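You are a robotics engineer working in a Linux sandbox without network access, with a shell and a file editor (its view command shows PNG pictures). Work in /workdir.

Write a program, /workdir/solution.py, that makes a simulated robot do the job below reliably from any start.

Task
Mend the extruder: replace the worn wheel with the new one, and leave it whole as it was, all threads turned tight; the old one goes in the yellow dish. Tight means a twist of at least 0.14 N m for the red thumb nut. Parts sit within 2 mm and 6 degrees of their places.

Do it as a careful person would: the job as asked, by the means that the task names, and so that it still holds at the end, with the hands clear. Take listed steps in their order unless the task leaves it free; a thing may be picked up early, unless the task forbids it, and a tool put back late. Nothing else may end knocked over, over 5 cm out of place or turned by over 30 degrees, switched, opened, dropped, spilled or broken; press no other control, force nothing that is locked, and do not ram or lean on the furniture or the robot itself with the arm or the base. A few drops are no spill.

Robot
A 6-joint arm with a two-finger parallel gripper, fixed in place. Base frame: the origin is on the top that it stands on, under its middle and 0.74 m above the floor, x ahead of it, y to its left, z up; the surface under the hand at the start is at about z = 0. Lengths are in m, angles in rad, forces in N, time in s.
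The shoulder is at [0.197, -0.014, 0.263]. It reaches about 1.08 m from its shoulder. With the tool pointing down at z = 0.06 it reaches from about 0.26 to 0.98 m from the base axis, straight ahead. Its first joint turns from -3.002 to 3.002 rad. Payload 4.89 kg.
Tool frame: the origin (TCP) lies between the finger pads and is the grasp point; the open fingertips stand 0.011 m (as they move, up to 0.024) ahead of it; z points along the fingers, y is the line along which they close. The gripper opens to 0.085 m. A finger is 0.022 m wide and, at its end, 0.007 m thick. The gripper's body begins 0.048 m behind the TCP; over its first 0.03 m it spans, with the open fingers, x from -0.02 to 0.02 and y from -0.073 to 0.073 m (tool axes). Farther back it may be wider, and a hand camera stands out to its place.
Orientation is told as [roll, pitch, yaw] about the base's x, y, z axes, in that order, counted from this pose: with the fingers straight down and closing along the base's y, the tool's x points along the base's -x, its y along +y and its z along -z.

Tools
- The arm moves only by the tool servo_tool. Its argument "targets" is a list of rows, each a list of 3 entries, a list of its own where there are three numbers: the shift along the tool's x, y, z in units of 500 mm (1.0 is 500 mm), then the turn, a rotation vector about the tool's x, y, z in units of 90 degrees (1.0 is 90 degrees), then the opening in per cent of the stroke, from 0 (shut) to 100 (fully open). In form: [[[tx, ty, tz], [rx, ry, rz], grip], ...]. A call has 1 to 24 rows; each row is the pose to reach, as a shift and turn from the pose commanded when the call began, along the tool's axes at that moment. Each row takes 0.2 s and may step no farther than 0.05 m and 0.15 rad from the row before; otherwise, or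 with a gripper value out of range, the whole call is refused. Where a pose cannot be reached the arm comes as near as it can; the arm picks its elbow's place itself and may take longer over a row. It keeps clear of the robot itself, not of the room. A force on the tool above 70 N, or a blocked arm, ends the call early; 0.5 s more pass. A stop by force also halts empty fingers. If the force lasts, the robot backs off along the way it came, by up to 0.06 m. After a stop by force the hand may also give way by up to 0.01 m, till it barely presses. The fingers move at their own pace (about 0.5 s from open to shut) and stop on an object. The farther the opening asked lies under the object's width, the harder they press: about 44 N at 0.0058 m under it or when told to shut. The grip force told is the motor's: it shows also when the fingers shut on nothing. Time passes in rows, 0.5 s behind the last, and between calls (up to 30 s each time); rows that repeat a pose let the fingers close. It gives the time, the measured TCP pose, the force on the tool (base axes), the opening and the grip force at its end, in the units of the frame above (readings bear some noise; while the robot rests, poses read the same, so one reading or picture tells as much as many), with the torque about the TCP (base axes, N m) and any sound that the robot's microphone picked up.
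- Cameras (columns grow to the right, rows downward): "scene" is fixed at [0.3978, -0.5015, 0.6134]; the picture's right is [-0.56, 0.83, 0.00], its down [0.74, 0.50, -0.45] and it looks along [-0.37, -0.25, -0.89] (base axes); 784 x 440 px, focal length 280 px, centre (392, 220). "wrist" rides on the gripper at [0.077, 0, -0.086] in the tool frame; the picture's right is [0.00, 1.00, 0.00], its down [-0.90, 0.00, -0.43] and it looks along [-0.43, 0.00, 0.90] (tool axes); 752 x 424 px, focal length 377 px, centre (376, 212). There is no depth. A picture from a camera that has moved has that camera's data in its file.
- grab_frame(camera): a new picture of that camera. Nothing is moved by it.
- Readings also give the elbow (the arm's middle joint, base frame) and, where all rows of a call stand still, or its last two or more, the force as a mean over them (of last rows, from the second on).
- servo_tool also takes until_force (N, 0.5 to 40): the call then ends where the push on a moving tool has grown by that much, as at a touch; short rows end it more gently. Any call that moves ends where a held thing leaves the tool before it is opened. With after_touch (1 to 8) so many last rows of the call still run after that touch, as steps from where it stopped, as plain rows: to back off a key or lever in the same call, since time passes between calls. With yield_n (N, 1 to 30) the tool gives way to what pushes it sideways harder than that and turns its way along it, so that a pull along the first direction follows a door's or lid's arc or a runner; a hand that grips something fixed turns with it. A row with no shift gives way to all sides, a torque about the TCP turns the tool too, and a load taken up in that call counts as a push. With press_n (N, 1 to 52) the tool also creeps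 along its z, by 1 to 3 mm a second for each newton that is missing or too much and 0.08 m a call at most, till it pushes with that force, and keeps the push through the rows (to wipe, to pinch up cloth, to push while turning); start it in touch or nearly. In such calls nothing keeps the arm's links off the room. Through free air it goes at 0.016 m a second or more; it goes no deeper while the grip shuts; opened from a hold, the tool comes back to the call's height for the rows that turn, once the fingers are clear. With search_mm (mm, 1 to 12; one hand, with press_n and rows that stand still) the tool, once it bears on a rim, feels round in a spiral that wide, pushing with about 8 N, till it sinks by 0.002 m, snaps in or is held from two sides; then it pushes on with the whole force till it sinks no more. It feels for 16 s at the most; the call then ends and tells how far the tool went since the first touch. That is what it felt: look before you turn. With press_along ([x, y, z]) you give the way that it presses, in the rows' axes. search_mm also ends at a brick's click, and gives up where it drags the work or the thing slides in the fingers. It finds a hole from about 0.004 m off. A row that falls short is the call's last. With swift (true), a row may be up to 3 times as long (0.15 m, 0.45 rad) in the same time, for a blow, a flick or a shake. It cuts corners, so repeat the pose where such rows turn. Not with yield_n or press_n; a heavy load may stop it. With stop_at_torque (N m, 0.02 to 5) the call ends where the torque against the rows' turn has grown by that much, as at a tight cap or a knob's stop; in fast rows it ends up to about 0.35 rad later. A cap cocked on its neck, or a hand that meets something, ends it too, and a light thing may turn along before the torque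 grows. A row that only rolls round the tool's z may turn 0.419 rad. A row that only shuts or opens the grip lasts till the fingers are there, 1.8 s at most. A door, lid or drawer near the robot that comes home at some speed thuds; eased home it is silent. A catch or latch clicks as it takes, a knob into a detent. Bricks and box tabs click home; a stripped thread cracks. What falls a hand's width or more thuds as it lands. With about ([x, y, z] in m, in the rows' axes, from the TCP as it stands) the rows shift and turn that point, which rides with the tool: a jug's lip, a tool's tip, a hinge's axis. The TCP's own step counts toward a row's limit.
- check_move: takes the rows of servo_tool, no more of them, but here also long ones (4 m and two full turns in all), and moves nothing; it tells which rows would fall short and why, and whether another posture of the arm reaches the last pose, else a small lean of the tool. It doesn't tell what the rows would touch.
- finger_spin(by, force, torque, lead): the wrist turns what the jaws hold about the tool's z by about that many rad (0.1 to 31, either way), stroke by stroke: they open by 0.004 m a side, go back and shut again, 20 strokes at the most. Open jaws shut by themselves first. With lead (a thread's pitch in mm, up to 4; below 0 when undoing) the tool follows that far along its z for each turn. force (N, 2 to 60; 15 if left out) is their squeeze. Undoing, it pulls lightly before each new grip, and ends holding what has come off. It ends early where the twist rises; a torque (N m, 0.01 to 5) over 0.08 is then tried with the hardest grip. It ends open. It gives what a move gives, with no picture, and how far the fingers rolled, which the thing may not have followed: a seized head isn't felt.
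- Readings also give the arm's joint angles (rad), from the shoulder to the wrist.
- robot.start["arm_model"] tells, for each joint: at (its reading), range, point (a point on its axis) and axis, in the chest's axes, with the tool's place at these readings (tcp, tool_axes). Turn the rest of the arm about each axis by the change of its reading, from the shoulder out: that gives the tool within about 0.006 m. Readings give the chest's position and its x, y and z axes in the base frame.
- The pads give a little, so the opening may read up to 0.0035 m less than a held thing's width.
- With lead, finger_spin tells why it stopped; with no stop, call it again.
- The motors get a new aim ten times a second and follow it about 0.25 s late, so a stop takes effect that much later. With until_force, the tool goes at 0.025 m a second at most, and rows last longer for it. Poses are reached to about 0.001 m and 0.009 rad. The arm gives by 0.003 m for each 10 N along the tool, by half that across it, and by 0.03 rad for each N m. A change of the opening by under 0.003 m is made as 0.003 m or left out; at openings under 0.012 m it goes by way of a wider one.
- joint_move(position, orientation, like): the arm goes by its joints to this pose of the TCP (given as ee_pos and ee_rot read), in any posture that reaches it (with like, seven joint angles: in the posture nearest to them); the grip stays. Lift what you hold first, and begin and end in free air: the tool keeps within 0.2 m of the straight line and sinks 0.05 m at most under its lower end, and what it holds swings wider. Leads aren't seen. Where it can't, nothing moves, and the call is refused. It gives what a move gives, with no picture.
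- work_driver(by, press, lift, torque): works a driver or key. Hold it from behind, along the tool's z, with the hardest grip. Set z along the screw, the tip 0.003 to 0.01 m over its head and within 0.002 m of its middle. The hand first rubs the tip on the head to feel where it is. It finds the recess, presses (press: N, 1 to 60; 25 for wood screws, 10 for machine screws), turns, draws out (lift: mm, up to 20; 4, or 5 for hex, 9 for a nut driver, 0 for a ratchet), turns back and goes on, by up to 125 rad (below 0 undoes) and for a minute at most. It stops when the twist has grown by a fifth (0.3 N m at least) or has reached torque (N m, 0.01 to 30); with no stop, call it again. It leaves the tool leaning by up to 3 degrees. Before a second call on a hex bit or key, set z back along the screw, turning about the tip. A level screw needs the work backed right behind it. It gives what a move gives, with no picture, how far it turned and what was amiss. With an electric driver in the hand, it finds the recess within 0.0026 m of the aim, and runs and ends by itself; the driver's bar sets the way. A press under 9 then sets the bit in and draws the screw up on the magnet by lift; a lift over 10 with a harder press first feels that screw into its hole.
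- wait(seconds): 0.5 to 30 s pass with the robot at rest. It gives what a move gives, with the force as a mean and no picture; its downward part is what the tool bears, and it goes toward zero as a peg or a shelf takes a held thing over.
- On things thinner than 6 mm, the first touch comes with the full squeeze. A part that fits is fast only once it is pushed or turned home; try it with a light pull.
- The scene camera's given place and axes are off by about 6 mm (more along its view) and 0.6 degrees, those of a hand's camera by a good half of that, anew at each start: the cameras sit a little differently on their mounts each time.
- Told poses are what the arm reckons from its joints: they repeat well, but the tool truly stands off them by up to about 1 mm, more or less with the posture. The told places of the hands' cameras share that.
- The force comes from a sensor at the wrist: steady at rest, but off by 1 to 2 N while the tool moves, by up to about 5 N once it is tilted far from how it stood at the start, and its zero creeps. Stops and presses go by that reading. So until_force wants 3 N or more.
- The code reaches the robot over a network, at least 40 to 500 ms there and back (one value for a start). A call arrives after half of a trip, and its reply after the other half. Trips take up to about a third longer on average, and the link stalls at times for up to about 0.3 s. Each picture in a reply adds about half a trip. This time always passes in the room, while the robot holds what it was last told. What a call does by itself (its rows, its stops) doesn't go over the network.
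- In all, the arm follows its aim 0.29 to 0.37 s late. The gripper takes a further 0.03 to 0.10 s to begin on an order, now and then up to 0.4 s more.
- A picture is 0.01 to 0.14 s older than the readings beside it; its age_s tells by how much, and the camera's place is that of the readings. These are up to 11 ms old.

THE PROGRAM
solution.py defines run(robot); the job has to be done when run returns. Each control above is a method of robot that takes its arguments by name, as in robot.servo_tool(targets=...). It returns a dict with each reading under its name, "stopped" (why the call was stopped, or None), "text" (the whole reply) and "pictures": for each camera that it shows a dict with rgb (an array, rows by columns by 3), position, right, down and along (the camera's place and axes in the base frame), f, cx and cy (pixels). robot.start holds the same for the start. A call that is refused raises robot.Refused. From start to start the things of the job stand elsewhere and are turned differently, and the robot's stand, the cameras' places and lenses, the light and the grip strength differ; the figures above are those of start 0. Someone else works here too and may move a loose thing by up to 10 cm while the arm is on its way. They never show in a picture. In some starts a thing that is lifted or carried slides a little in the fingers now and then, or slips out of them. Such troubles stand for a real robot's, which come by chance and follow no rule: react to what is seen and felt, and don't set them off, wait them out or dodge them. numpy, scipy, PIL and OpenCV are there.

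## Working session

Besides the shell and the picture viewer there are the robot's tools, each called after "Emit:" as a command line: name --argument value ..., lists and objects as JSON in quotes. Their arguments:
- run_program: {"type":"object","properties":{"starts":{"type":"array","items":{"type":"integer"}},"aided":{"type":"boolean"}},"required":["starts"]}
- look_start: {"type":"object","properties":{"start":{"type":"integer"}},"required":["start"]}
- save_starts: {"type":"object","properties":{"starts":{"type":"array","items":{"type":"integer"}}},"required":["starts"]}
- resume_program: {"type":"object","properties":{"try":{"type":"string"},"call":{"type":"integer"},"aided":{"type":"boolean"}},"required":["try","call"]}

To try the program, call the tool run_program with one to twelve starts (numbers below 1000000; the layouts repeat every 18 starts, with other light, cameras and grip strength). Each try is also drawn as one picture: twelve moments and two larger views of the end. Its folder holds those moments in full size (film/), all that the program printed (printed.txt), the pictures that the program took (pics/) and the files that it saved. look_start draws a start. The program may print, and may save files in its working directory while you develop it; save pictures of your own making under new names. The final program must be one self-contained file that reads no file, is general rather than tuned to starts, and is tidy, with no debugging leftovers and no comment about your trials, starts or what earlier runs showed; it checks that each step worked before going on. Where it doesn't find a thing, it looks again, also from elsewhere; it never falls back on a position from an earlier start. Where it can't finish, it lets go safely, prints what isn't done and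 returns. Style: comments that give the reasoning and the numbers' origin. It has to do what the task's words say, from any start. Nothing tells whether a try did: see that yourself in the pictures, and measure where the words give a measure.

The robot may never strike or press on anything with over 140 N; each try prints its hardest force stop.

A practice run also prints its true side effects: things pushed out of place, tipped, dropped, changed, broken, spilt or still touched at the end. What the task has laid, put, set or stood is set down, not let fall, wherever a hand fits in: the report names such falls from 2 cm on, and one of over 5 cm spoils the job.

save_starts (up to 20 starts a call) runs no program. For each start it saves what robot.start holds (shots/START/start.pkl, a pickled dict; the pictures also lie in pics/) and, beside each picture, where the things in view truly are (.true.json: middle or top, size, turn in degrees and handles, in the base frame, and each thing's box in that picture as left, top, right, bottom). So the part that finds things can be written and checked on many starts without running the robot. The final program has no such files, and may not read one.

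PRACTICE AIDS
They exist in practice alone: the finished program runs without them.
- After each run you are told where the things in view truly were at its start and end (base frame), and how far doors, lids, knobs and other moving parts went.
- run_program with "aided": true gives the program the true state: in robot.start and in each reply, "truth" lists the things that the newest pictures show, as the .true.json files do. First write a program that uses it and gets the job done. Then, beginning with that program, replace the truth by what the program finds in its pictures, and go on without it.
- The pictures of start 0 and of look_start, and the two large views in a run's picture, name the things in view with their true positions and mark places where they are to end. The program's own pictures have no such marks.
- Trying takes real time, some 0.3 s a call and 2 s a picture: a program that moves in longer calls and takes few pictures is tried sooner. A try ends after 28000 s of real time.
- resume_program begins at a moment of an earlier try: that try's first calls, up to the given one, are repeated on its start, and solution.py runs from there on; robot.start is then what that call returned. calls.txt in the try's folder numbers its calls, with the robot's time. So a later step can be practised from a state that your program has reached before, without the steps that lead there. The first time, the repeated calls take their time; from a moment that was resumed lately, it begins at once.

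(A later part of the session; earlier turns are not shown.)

View /workdir/pics/all_s0.png

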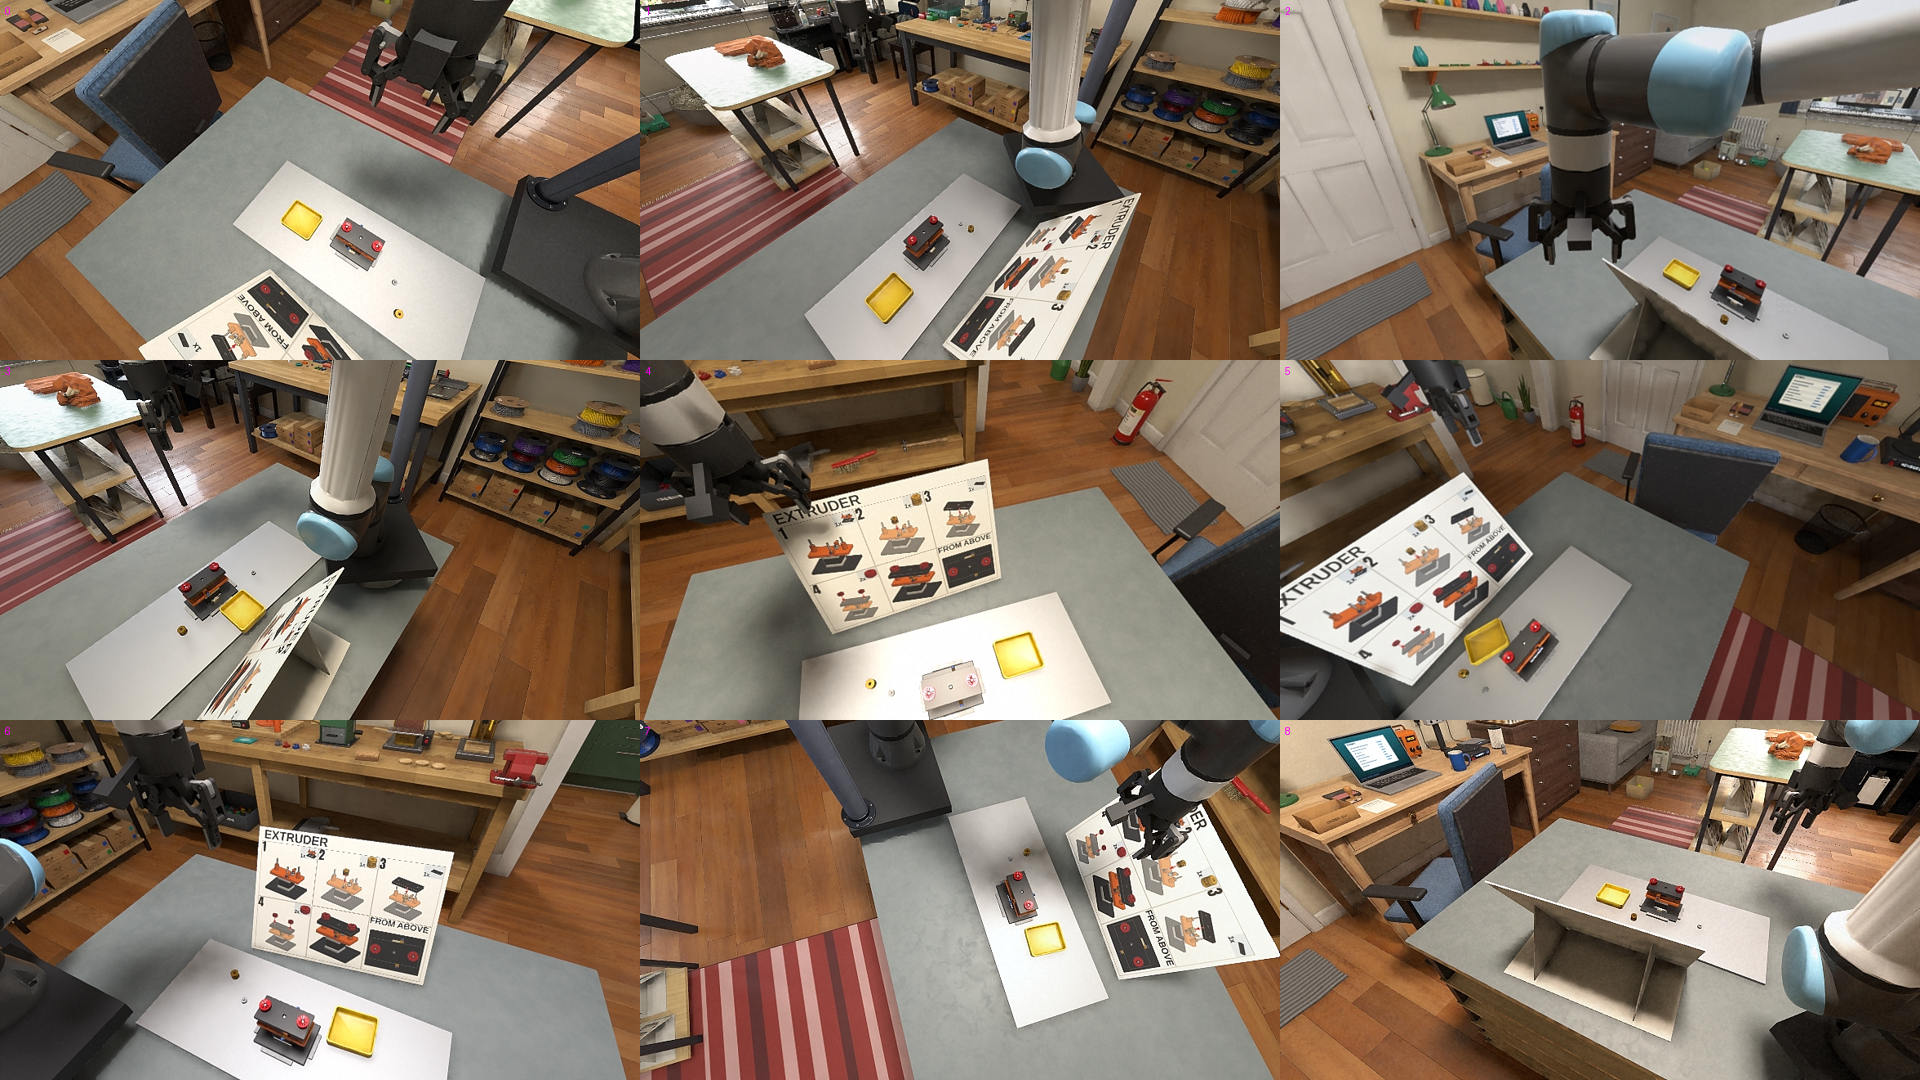

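View /workdir/pics/all_s1.png

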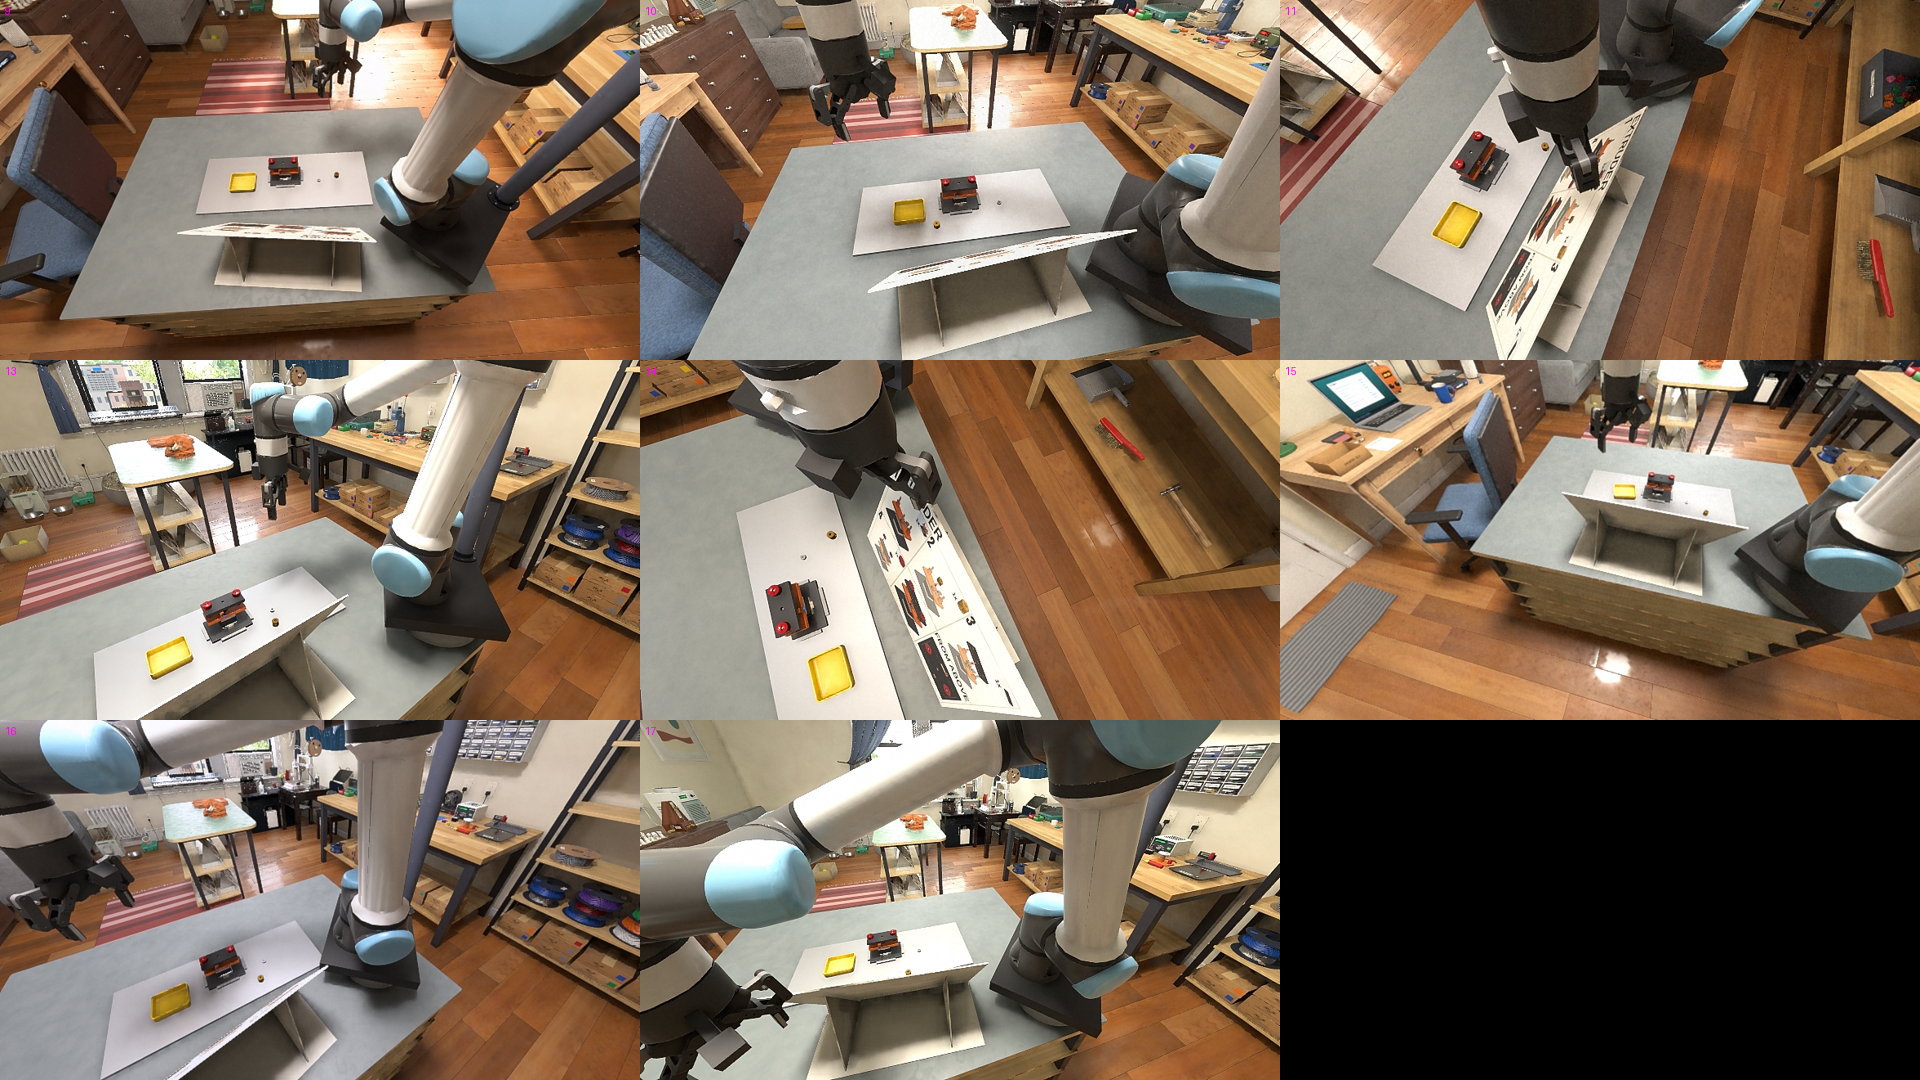

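```bash
cd /workdir; python3 -c "
import pickle
from PIL import Image
a=Image.fromarray(pickle.load(open('shots/7/start.pkl','rb'))['pictures']['wrist']['rgb']).crop((0,110,600,424)).rotate(180).resize((1800,942),Image.LANCZOS); a.save('pics/leaf7.png')
a=Image.fromarray(pickle.load(open('shots/4/start.pkl','rb'))['pictures']['wrist']['rgb']).crop((0,0,480,360)).rotate(180).resize((1440,1080),Image.LANCZOS); a.save('pics/leaf4.png')
"
```

```text
(no output)
```

View /workdir/pics/leaf7.png

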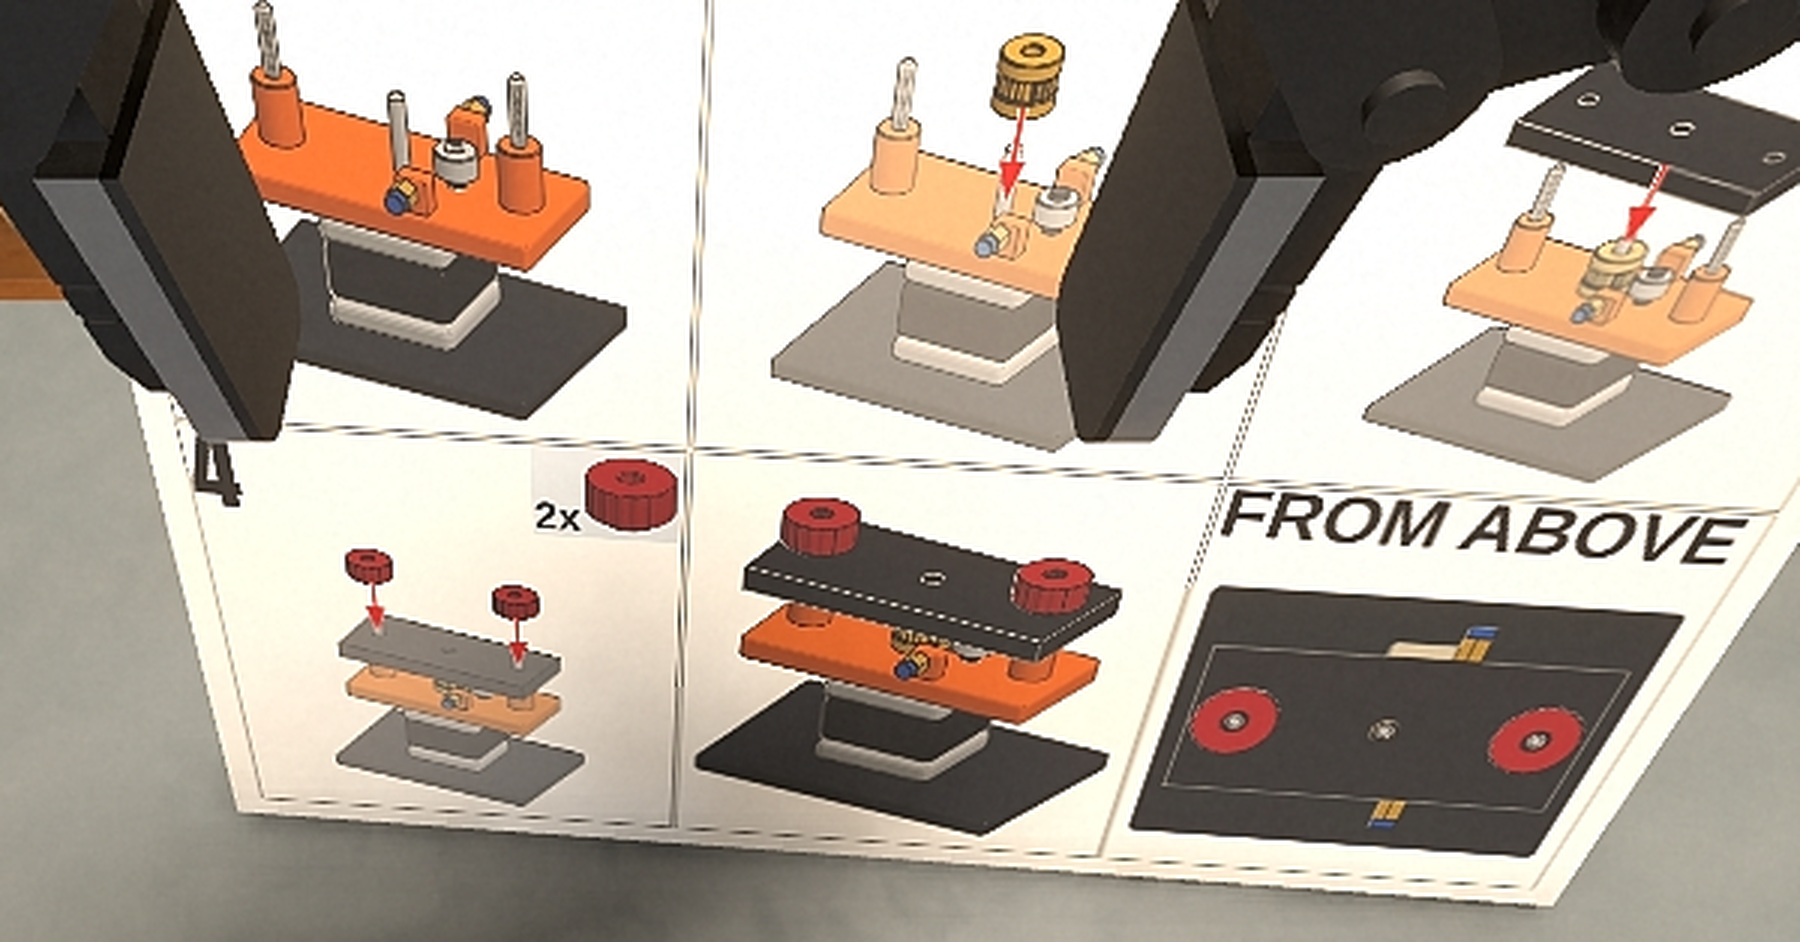

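View /workdir/pics/leaf4.png

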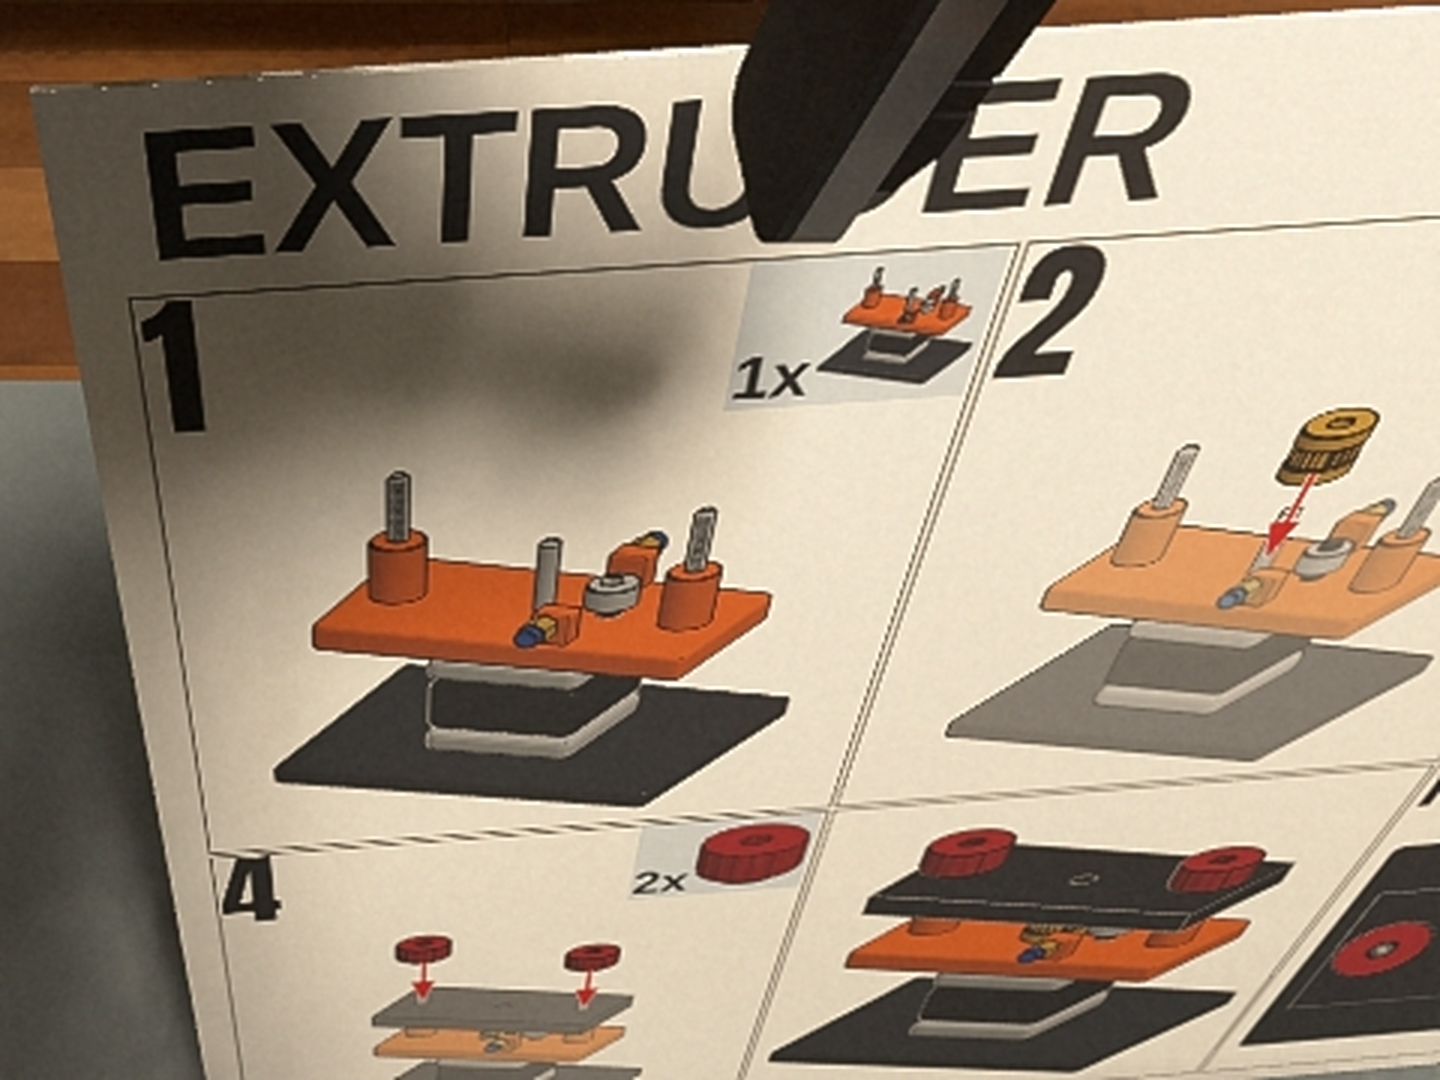

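```bash
mkdir -p /workdir/dev; cd /workdir; cat > dev/base.py <<'EOF'
import numpy as np, pickle, time, os
from scipy.spatial.transform import Rotation as Rot
R0 = np.diag([-1.0, 1.0, -1.0])
def rot_of(rpy): return Rot.from_euler('xyz', rpy).as_matrix() @ R0
def down(yaw): return rot_of([0, 0, yaw])
def wrap(a): return (a + np.pi) % (2*np.pi) - np.pi
class Arm:
    def __init__(s, robot):
        s.robot = robot; s.last = robot.start; s.grip = 100.0; s.n = 0; s.truth = {}
        s.take(robot.start)
    def take(s, r, tag=None):
        if 'ee_pos' in r: s.last = r
        if tag: print('##', tag, '|', r['text'].replace('\n', ' | ') if s.verbose else s.brief(r), '| STOP:', r['stopped'])
        return r
    verbose = False
    def brief(s, r):
        skip = ('joint angles', 'elbow', 'chest')
        return ' | '.join(l for l in r['text'].split('\n') if not l.startswith(skip))
    @property
    def p(s): return np.array(s.last['ee_pos'])
    @property
    def R(s): return rot_of(s.last['ee_rot'])
    def go(s, p, R=None, grip=None, step=0.04, hold=0, tag='go', **kw):
        if grip is not None: s.grip = grip
        while True:
            R1 = s.R if R is None else R
            d = s.R.T @ (np.array(p) - s.p); w = Rot.from_matrix(s.R.T @ R1).as_rotvec()
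            n = max(1, int(np.ceil(np.linalg.norm(d)/step)), int(np.ceil(np.linalg.norm(w)/0.14)))
            m = min(n, 24-hold)
            rows = [[list(d*k/n/0.5), list(w*k/n/(np.pi/2)), s.grip] for k in range(1, m+1)]
            rows += [rows[-1]]*hold
            r = s.take(s.robot.servo_tool(targets=rows, **kw), tag)
            if m == n or r['stopped']: return r
    def jaws(s, w, tag='jaws'):
        s.grip = float(np.clip(w/0.085*100, 0, 100))
        return s.take(s.robot.servo_tool(targets=[[[0,0,0],[0,0,0],s.grip]]), tag)
    def snap(s, name, cam='wrist'):
        r = s.robot.grab_frame(camera=cam)
        d = dict(r['pictures'][cam]); d['ee_pos'] = s.last['ee_pos']; d['ee_rot'] = s.last['ee_rot']; d['truth'] = r.get('truth')
        pickle.dump(d, open(f'{name}.pkl', 'wb'))
        return r
def things(r, name):
    t = r['truth']
    if isinstance(t, dict): t = t['things']
    return [x for x in t if x['name'] == name]
EOF
cat > dev/e1.py <<'EOF'
def run(robot):
    a = Arm(robot); a.verbose = True
    print(os.getcwd(), os.listdir('.'))
    print(robot.start.keys()); print(robot.start['truth'])
    print([x for x in dir(robot) if not x.startswith('_')])
    c = things(robot.start, 'extruder cover')[0]
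    C = np.array(c['centre']); yaw = np.radians(c['yaw'])
    ex = np.array([np.cos(yaw), np.sin(yaw), 0]); ey = np.array([-ex[1], ex[0], 0]); Z = np.array([0,0,1.])
    r = a.go([C[0], C[1], 0.33], down(yaw+np.pi/2))
    print(r.keys(), r['pictures'].keys())
    r = a.snap('a0'); print(r.keys(), r['text'])
    a.go([C[0], C[1], 0.2], down(yaw+np.pi/2)); a.snap('a1')
    a.go([C[0], C[1], 0.135], down(yaw+np.pi/2)); a.snap('a2')
    a.go(C - ey*0.07 + Z*0.03, down(yaw+np.pi/2)); a.snap('a3')
    a.go(C + Z*0.1, down(yaw+np.pi/2))
    a.go(C + Z*0.1 - ex*0.13 + ey*0.03, down(yaw+np.pi/2))
    a.go(C - Z*0.02 - ex*0.13 + ey*0.03, down(yaw+np.pi/2)); a.snap('a4')
    a.go(C - Z*0.02 - ex*0.13 - ey*0.03, down(yaw+np.pi/2)); a.snap('a5')
    a.go(C + Z*0.1 - ex*0.13 + ey*0.03, down(yaw+np.pi/2))
    a.go(C + Z*0.1, down(yaw)); a.snap('a6')
EOF
cat dev/base.py dev/e1.py > solution.py
```

```text
(no output)
```

Emit:
run_program --starts '[0]' --aided true

```text
start 0: the program ran to its end; ended at 17 s after 17 calls; force stops 0; side effects: none; picture: runs/002_start0/film.png
truly, at the start (base frame, m): new wheel middle [0.33, -0.337, 0.017], turned -132.0 degrees; extruder cover middle [0.25, -0.49, 0.087], turned -90.0 degrees; red thumb nut middle [0.25, -0.452, 0.098], turned -90.0 degrees; red thumb nut middle [0.25, -0.528, 0.098], turned -90.0 degrees; feed scrap top [0.275, -0.64, 0.013], turned -90.0 degrees; extruder middle [0.25, -0.49, 0.056], turned -90.0 degrees; repair jig plate middle [0.265, -0.49, 0.01], turned -90.0 degrees; yellow dish middle [0.275, -0.64, 0.02], turned -90.0 degrees
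truly, at the end (base frame, m): new wheel middle [0.33, -0.337, 0.017], turned -132.0 degrees; extruder cover middle [0.25, -0.49, 0.087], turned -90.0 degrees; red thumb nut middle [0.25, -0.452, 0.098], turned -90.0 degrees; red thumb nut middle [0.25, -0.528, 0.098], turned -90.0 degrees; feed scrap top [0.275, -0.64, 0.013], turned -90.0 degrees; extruder middle [0.25, -0.49, 0.056], turned -90.0 degrees; repair jig plate middle [0.265, -0.49, 0.01], turned -90.0 degrees; yellow dish middle [0.275, -0.64, 0.02], turned -90.0 degrees; extruder leaflet middle [0.535, -0.438, 0.133], turned -96.0 degrees
 of: [4.363, -1.571] | chest position: [-0.0001, -0.0, 0.2628] | chest axes: [[1.0, 0.0, 0.0], [0.0, 1.0, 0.0], [0.0, 0.0, 1.0]] | STOP: None
## go | t: 8.8 | ee_pos: [0.2807, -0.3596, 0.187] | ee_rot: [-0.002, 0.0, 0.002] | wrist_force: [-0.5, -0.8, 0.3] | torque: [0.12, -0.07, 0.0] | gripper_width: 0.0851 | finger_force: 0.1 | joint angles: [-1.344, 0.012, 0.0, 2.279, 2.295, 1.571, -1.346] | elbow: [0.0681, -0.004, 0.688] | joints allow a turn about the tool's z of: [4.363, -1.571] | chest position: [-0.0001, -0.0, 0.2628] | chest axes: [[1.0, 0.0, 0.0], [0.0, 1.0, 0.0], [0.0, 0.0, 1.0]] | STOP: None
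## go | t: 10.4 | ee_pos: [0.2796, -0.3596, 0.0671] | ee_rot: [0.002, 0.0, 0.002] | wrist_force: [0.4, -0.6, -0.2] | torque: [0.1, 0.05, 0.01] | gripper_width: 0.0851 | finger_force: 0.1 | joint angles: [-1.347, 0.326, 0.0, 2.384, 2.709, 1.569, -1.349] | elbow: [0.0971, -0.131, 0.6658] | joints allow a turn about the tool's z of: [4.363, -1.571] | chest position: [-0.0001, -0.0, 0.2628] | chest axes: [[1.0, 0.0, 0.0], [0.0, 1.0, 0.0], [0.0, 0.0, 1.0]] | STOP: None
## go | t: 11.7 | ee_pos: [0.2203, -0.3601, 0.0669] | ee_rot: [0.0, -0.003, -0.007] | wrist_force: [0.0, -0.2, -0.1] | torque: [0.03, 0.01, 0.02] | gripper_width: 0.0851 | finger_force: 0.0 | joint angles: [-1.503, 0.284, 0.0, 2.461, 2.745, 1.567, -1.496] | elbow: [0.0751, -0.119, 0.6709] | joints allow a turn about the tool's z of: [4.538, -1.571] | chest position: [-0.0001, -0.0, 0.2628] | chest axes: [[1.0, 0.0, 0.0], [0.0, 1.0, 0.0], [0.0, 0.0, 1.0]] | STOP: None
## go | t: 13.6 | ee_pos: [0.2795, -0.3594, 0.1873] | ee_rot: [0.003, 0.002, 0.002] | wrist_force: [-0.4, -0.1, 0.2] | torque: [0.02, -0.07, 0.01] | gripper_width: 0.0851 | finger_force: 0.1 | joint angles: [-1.346, 0.012, 0.0, 2.278, 2.286, 1.571, -1.347] | elbow: [0.0681, -0.0039, 0.688] | joints allow a turn about the tool's z of: [4.363, -1.571] | chest position: [-0.0001, -0.0, 0.2628] | chest axes: [[1.0, 0.0001, 0.0], [-0.0001, 1.0, 0.0], [0.0, 0.0, 1.0]] | STOP: None
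## go | t: 16.7 | ee_pos: [0.2503, -0.4904, 0.187] | ee_rot: [0.0, 0.001, -1.573] | wrist_force: [-0.2, -0.5, 0.0] | torque: [0.06, -0.01, 0.03] | gripper_width: 0.0851 | finger_force: 0.0 | joint angles: [-1.459, 0.248, 0.0, 2.002, 2.246, 1.571, 0.115] | elbow: [0.079, -0.1031, 0.675] | joints allow a turn about the tool's z of: [2.793, -3.142] | chest position: [-0.0001, -0.0, 0.2628] | chest axes: [[1.0, 0.0, 0.0], [0.0, 1.0, 0.0], [0.0, 0.0, 1.0]] | STOP: None
```

```bash
cd /workdir; ls -R runs | head -80; cat runs/002_start0/calls.txt | cut -c1-250; head -c 6000 runs/002_start0/printed.txt
```

```text
runs:
002_start0

runs/002_start0:
a0.pkl
a1.pkl
a2.pkl
a3.pkl
a4.pkl
a5.pkl
a6.pkl
calls.txt
film
film.png
pics
printed.txt
solution.py

runs/002_start0/film:
00_0s.png
01_0s.png
02_6s.png
03_6s.png
04_6s.png
05_12s.png
06_12s.png
07_17s.png
08_17s.png
09_17s.png
10_17s.png
11_17s.png

runs/002_start0/pics:
000_scene.json
000_scene.png
000_wrist.json
000_wrist.png
002_wrist.json
002_wrist.png
004_wrist.json
004_wrist.png
006_wrist.json
006_wrist.png
009_wrist.json
009_wrist.png
013_wrist.json
013_wrist.png
016_wrist.json
016_wrist.png
019_wrist.json
019_wrist.png
1 1.3 s servo_tool
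2 1.4 s grab_frame
3 3.1 s servo_tool
4 3.2 s grab_frame
5 4.4 s servo_tool
6 4.5 s grab_frame
7 5.8 s servo_tool
8 5.9 s grab_frame
9 7.3 s servo_tool
10 8.8 s servo_tool
11 10.4 s servo_tool
12 10.5 s grab_frame
13 11.7 s servo_tool
14 11.9 s grab_frame
15 13.6 s servo_tool
16 16.7 s servo_tool
17 16.9 s grab_frame
/workdir/runs/002_start0 ['.link', 'solution.py', 'printed.txt', 'pics']
dict_keys(['stopped', 'text', 't', 'ee_pos', 'ee_rot', 'wrist_force', 'torque', 'gripper_width', 'finger_force', 'joint angles', 'elbow', 'chest position', 'chest axes', 'truth', 'pictures', 'arm_model'])
[{'name': 'new wheel', 'centre': [0.33, -0.337, 0.017], 'size': [0.018, 0.018, 0.016], 'yaw': -132.0, 'tilt': 0, 'foot_top_z': [0.009, 0.025]}, {'name': 'extruder cover', 'centre': [0.25, -0.49, 0.087], 'size': [0.1, 0.046, 0.009], 'yaw': -90.0, 'tilt': 0, 'foot_top_z': [0.083, 0.092]}, {'name': 'red thumb nut', 'centre': [0.25, -0.452, 0.098], 'size': [0.022, 0.022, 0.013], 'yaw': -90.0, 'tilt': 0, 'foot_top_z': [0.092, 0.105]}, {'name': 'red thumb nut', 'centre': [0.25, -0.528, 0.098], 'size': [0.022, 0.022, 0.013], 'yaw': -90.0, 'tilt': 0, 'foot_top_z': [0.092, 0.105]}, {'name': 'feed scrap', 'top': [0.275, -0.64, 0.013], 'size': [0.084, 0.069], 'yaw': -90.0}, {'name': 'extruder', 'centre': [0.25, -0.49, 0.056], 'size': [0.11, 0.08, 0.094], 'yaw': -90.0, 'tilt': 0, 'foot_top_z': [0.009, 0.103]}, {'name': 'repair jig plate', 'centre': [0.265, -0.49, 0.01], 'size': [0.6, 0.24, 0.02], 'yaw': -90.0, 'tilt': 0, 'foot_top_z': [0.0, 0.02]}, {'name': 'yellow dish', 'centre': [0.275, -0.64, 0.02], 'size': [0.09, 0.075, 0.022], 'yaw': -90.0, 'tilt': 0, 'foot_top_z': [0.009, 0.031]}]
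['Refused', 'start']
## go | t: 1.3 | ee_pos: [0.2505, -0.4901, 0.3298] | ee_rot: [-0.002, 0.004, 0.002] | wrist_force: [-0.1, -0.7, 0.4] | torque: [0.1, -0.01, 0.01] | gripper_width: 0.0851 | finger_force: 0.1 | joint angles: [-1.456, 0.079, 0.0, 1.789, 1.869, 1.574, -1.457] | elbow: [0.0709, -0.033, 0.6868] | joints allow a turn about the tool's z of: [4.363, -1.571] | chest position: [-0.0001, -0.0, 0.2628] | chest axes: [[1.0, 0.0001, 0.0], [-0.0001, 1.0, 0.0], [0.0, 0.0, 1.0]] | STOP: None
dict_keys(['stopped', 'text', 't', 'ee_pos', 'ee_rot', 'wrist_force', 'torque', 'gripper_width', 'finger_force', 'joint angles', 'elbow', "joints allow a turn about the tool's z of", 'chest position', 'chest axes', 'truth', 'pictures']) dict_keys([])
dict_keys(['stopped', 'text', 'taken', 'truth', 'pictures']) taken
## go | t: 3.1 | ee_pos: [0.2502, -0.4899, 0.1996] | ee_rot: [0.0, 0.0, 0.002] | wrist_force: [-0.2, -0.6, 0.4] | torque: [0.09, -0.03, 0.03] | gripper_width: 0.0851 | finger_force: 0.0 | joint angles: [-1.457, 0.225, 0.0, 1.99, 2.215, 1.571, -1.459] | elbow: [0.0781, -0.0938, 0.6768] | joints allow a turn about the tool's z of: [4.363, -1.571] | chest position: [-0.0001, -0.0, 0.2628] | chest axes: [[1.0, 0.0, 0.0], [0.0, 1.0, 0.0], [0.0, 0.0, 1.0]] | STOP: None
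## go | t: 4.4 | ee_pos: [0.2497, -0.4893, 0.1352] | ee_rot: [0.005, -0.007, -0.007] | wrist_force: [-0.6, -0.2, 0.3] | torque: [0.03, -0.08, 0.02] | gripper_width: 0.0851 | finger_force: 0.0 | joint angles: [-1.463, 0.337, 0.0, 2.054, 2.386, 1.564, -1.456] | elbow: [0.082, -0.139, 0.6639] | joints allow a turn about the tool's z of: [4.363, -1.571] | chest position: [-0.0001, -0.0, 0.2628] | chest axes: [[1.0, 0.0, 0.0], [0.0, 1.0, 0.0], [0.0, 0.0, 1.0]] | STOP: None
## go | t: 5.8 | ee_pos: [0.1794, -0.4905, 0.1181] | ee_rot: [-0.002, -0.004, 0.002] | wrist_force: [0.1, -0.3, 0.5] | torque: [0.05, 0.02, 0.01] | gripper_width: 0.0851 | finger_force: 0.0 | joint angles: [-1.602, 0.333, 0.0, 2.126, 2.463, 1.567, -1.604] | elbow: [0.0629, -0.14, 0.6651] | joints allow a turn about the tool's z of: [4.538, -1.396] | chest position: [-0.0001, -0.0, 0.2628] | chest axes: [[1.0, 0.0, 0.0], [0.0, 1.0, 0.0], [0.0, 0.0, 1.0]] | STOP: None
## go | t: 7.3 | ee_pos: [0.2514, -0.4901, 0.1861] | ee_rot: [-0.004, 0.011, 0.002] | wrist_force: [-0.9, -0.4, -0.1] | torque: [0.04, -0.13, 0.01] | gripper_width: 0.0851 | finger_force: 0.1 | joint angles: [-1.452, 0.248, 0.0, 2.005, 2.257, 1.581, -1.452] | elbow: [0.0791, -0.1029, 0.675] | joints allow a turn about the tool's z of: [4.363, -1.571] | chest position: [-0.0001, -0.0, 0.2628] | chest axes: [[1.0, 0.0, 0.0], [0.0, 1.0, 0.0], [0.0, 0.0, 1.0]] | STOP: None
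## go | t: 8.8 | ee_pos: [0.2807, -0.3596, 0.187] | ee_rot: [-0.002, 0.0, 0.002] | wrist_force: [-0.5, -0.8, 0.3] | torque: [0.12, -0.07, 0.0] | gripper_width: 0.0851 | finger_force: 0.1 | joint angles: [-1.344, 0.012, 0.0, 2.279, 2.295, 1.571, -1.346] | elbow: [0.0681, -0.004, 0.688] | joints allow a turn about the tool's z of: [4.363, -1.571] | chest position: [-0.0001, -0.0, 0.2628] | chest axes: [[1.0, 0.0, 0.0], [0.0, 1.0, 0.0], [0.0, 0.0, 1.0]] | STOP: None
## go | t: 10.4 | ee_pos: [0.2796, -0.3596, 0.0671] | ee_rot: [0.002, 0.0, 0.002] | wrist_force: [0.4, -0.6, -0.2] | torque: [0.1, 0.05, 0.01] | gripper_width: 0.0851 | finger_force: 0.1 | joint angles: [-1.347, 0.326, 0.0, 2.384, 2.709, 1.569, -1.349] | elbow: [0.0971, -0.131, 0.6658] | joints allow a turn about the tool's z of: [4.363, -1.571] | chest position: [-0.0001, -0.0, 0.2628] | chest axes: [[1.0, 0.0, 0.0], [0.0, 1.0, 0.0], [0.0, 0.0, 1.0]] | STOP: None
## go | t: 11.7 | ee_pos: [0.2203, -0.3601, 0.0669] | ee_rot: [0.0, -0.003, -0.007] | wrist_force: [0.0, -0.2, -0.1] | torque: [0.03, 0.01, 0.02] | gripper_width: 0.0851 | finger_force: 0.0 | joint angles: [-1.503, 0.284, 0.0, 2.461, 2.745, 1.567, -1.496] | elbow: [0.0751, -0.119, 0.6709] | joints allow a turn about the tool's z of: [4.538, -1.571] | chest position: [-0.0001, -0.0, 0.2628] | chest axes: [[1.0, 0.0, 0.0], [0.0, 1.0, 0.0], [0.0, 0.0, 1.0]] | STOP: None
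## go | t: 13.6 | ee_pos: [0.2795, -0.3594, 0.1873] | ee_rot: [0.003, 0.002, 0.002] | wrist_force: [-0.4, -0.1, 0.2] | torque: [0.02, -0.07, 0.01] | gripper_width: 0.0851 | finger_force: 0.1 | joint angles: [-1.346, 0.012, 0.0, 2.278, 2.286, 1.571, -1.347] | elbow: [0.0681, -0.0039, 0.688] | joints allow a turn about the tool's z of: [4.363, -1.571] | chest position: [-0.0001, -0.0, 0.2628] | chest axes: [[1.0, 0.0001, 0.0], [-0.0001, 1.0, 0.0], [0.0, 0.0, 1.0]] | STOP: None
## go | t: 16.7 | ee_pos: [0.2503, -
```

```bash
cd /workdir; cat > dev/mont.py <<'EOF'
import sys,pickle
from PIL import Image, ImageDraw
out=sys.argv[1]; cols=int(sys.argv[2]); sc=float(sys.argv[3]); fs=sys.argv[4:]
crop=None
if fs[0].startswith('crop='): crop=tuple(int(x) for x in fs[0][5:].split(',')); fs=fs[1:]
ims=[]
for f in fs:
    im=Image.fromarray(pickle.load(open(f,'rb'))['rgb']) if f.endswith('pkl') else Image.open(f).convert('RGB')
    if crop: im=im.crop(crop)
    im=im.resize((int(im.width*sc),int(im.height*sc)),Image.LANCZOS); ImageDraw.Draw(im).text((3,3),f[-38:],fill=(255,0,255)); ims.append(im)
w=max(i.width for i in ims);h=max(i.height for i in ims)
W=Image.new('RGB',(w*cols,h*((len(ims)+cols-1)//cols)))
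for j,im in enumerate(ims): W.paste(im,((j%cols)*w,(j//cols)*h))
W.save(out)
EOF
python3 dev/mont.py pics/m.png 2 1.25 runs/002_start0/a[1-6].pkl
```

```text
(no output)
```

View /workdir/pics/m.png

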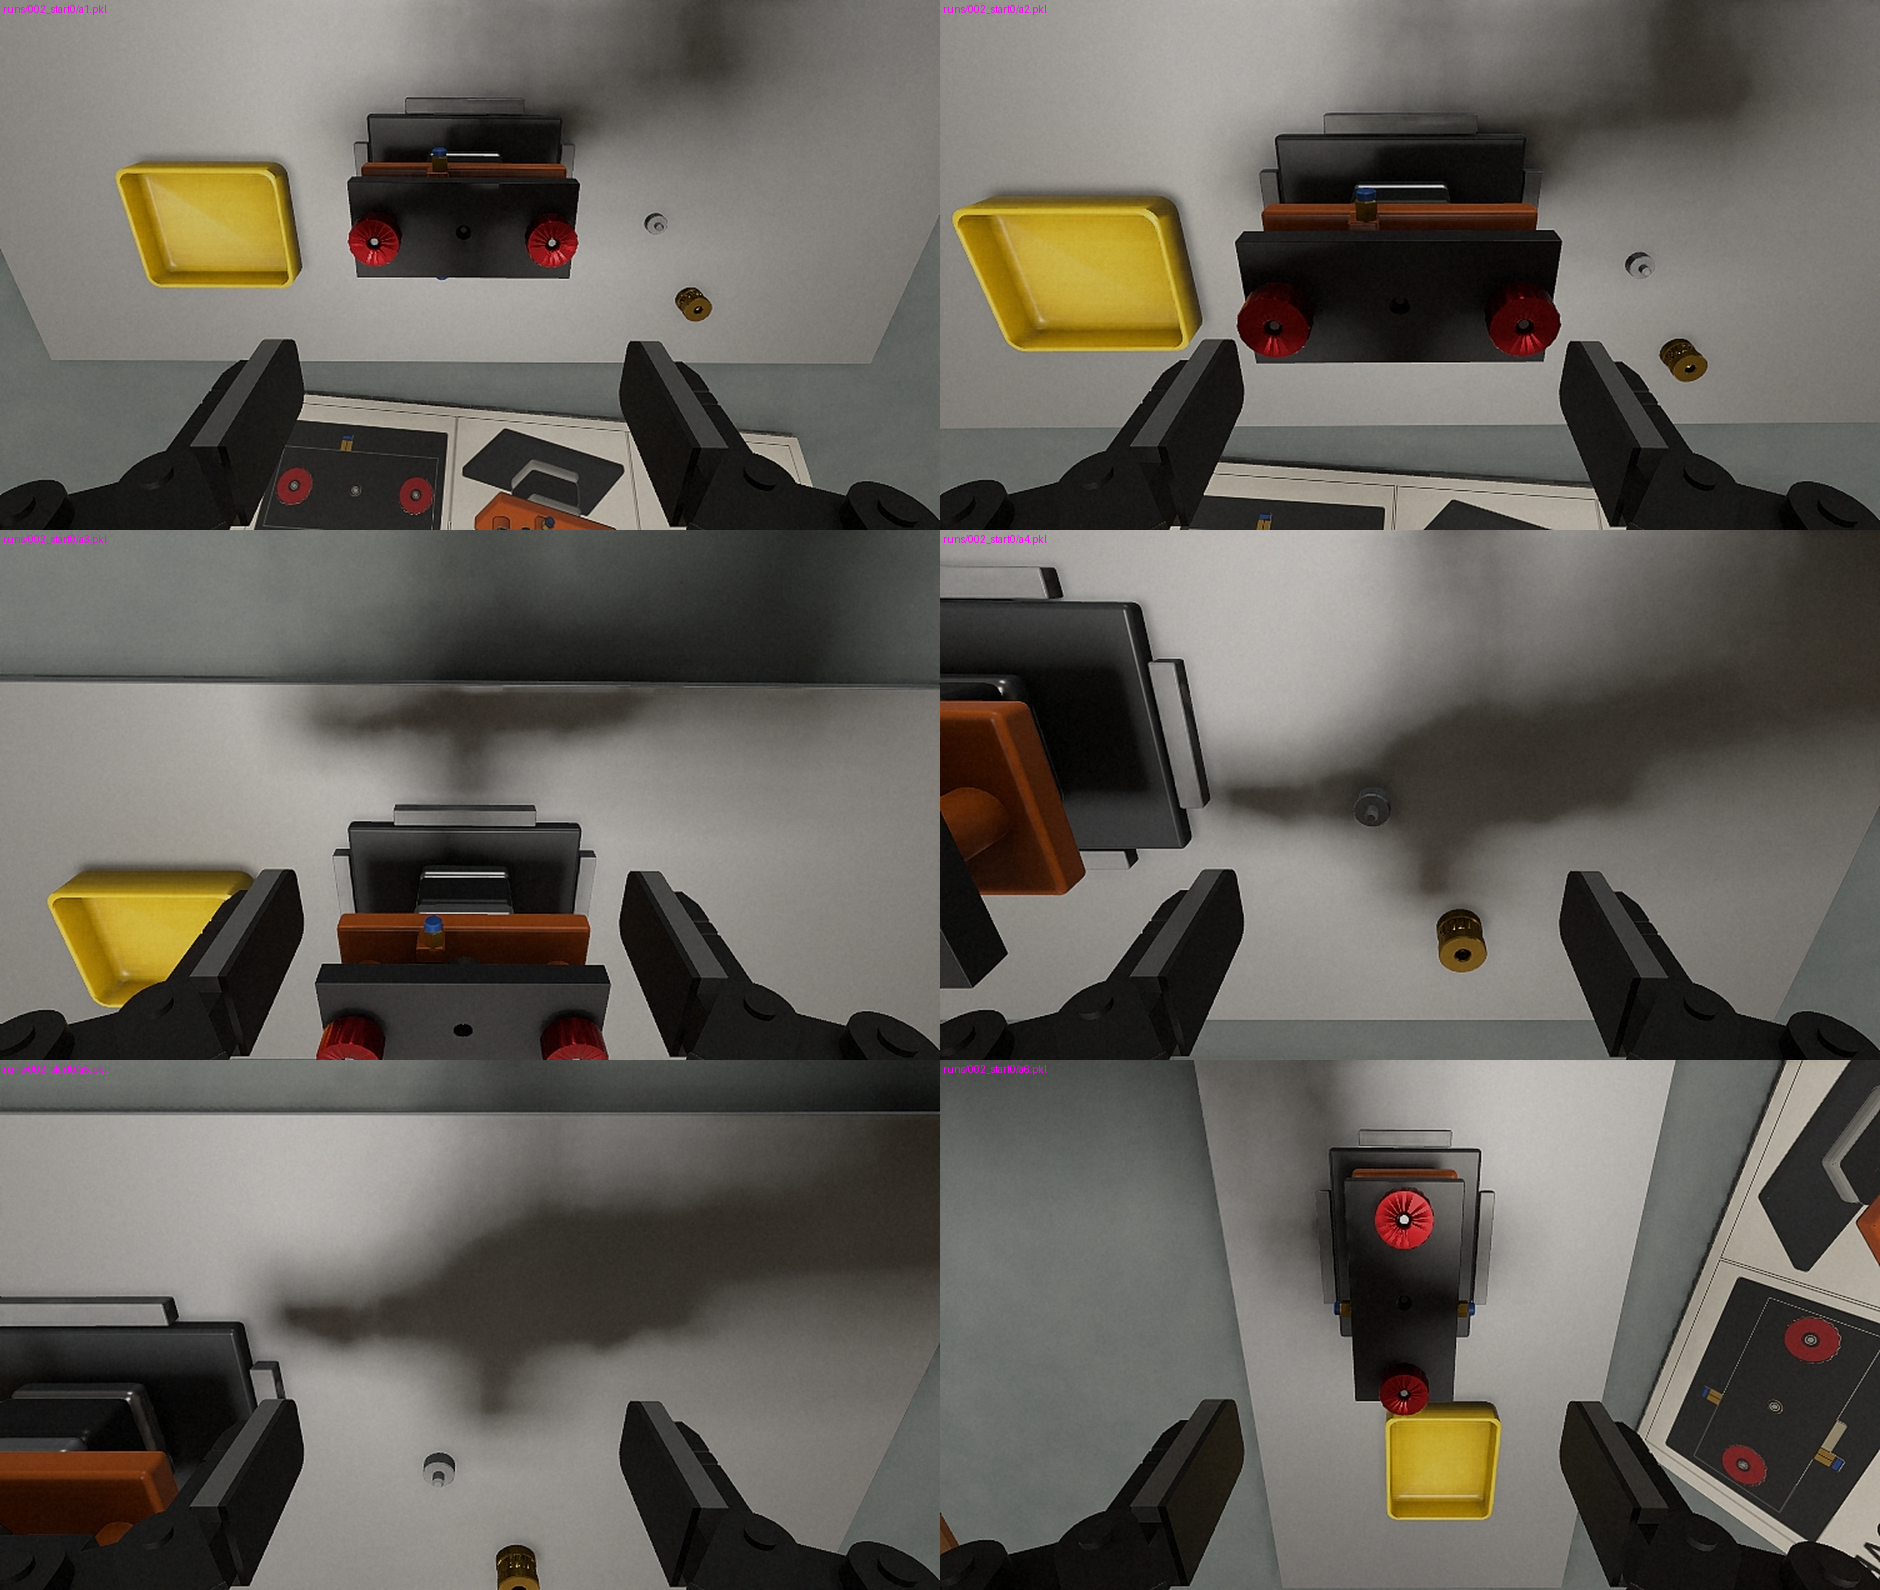

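```bash
cd /workdir; cat > dev/e2.py <<'EOF'
def run(robot):
    a = Arm(robot)
    c = things(robot.start, 'extruder cover')[0]
    C = np.array(c['centre']); yaw = np.radians(c['yaw'])
    ex = np.array([np.cos(yaw), np.sin(yaw), 0]); ey = np.array([-ex[1], ex[0], 0]); Z = np.array([0,0,1.])
    C[2] = 0
    R = down(yaw)
    a.go(C + Z*0.3, R)
    a.go(C + Z*0.15 - ex*0.038, R, hold=2)
    a.snap('b0')
    for w in (0.06, 0.046, 0.034, 0.022, 0.018, 0.0):
        a.jaws(w); a.snap('w%02d' % (w*1000))
    a.jaws(0.036)
    a.go(C + Z*0.125 - ex*0.038, R, hold=2)
    a.go(C + Z*0.1185 - ex*0.038, R, hold=2)
    a.snap('b1')
    r = a.take(robot.finger_spin(by=-6.28, lead=-1.0, force=30), 'spin')
    print(r.keys())
    a.snap('b2'); print(a.snap('b2s', 'scene')['truth'])
    r = a.take(robot.finger_spin(by=-31, lead=-1.0, force=30), 'spin')
    print(a.snap('b3')['truth'])
EOF
cat dev/base.py dev/e2.py > solution.py
```

```text
(no output)
```

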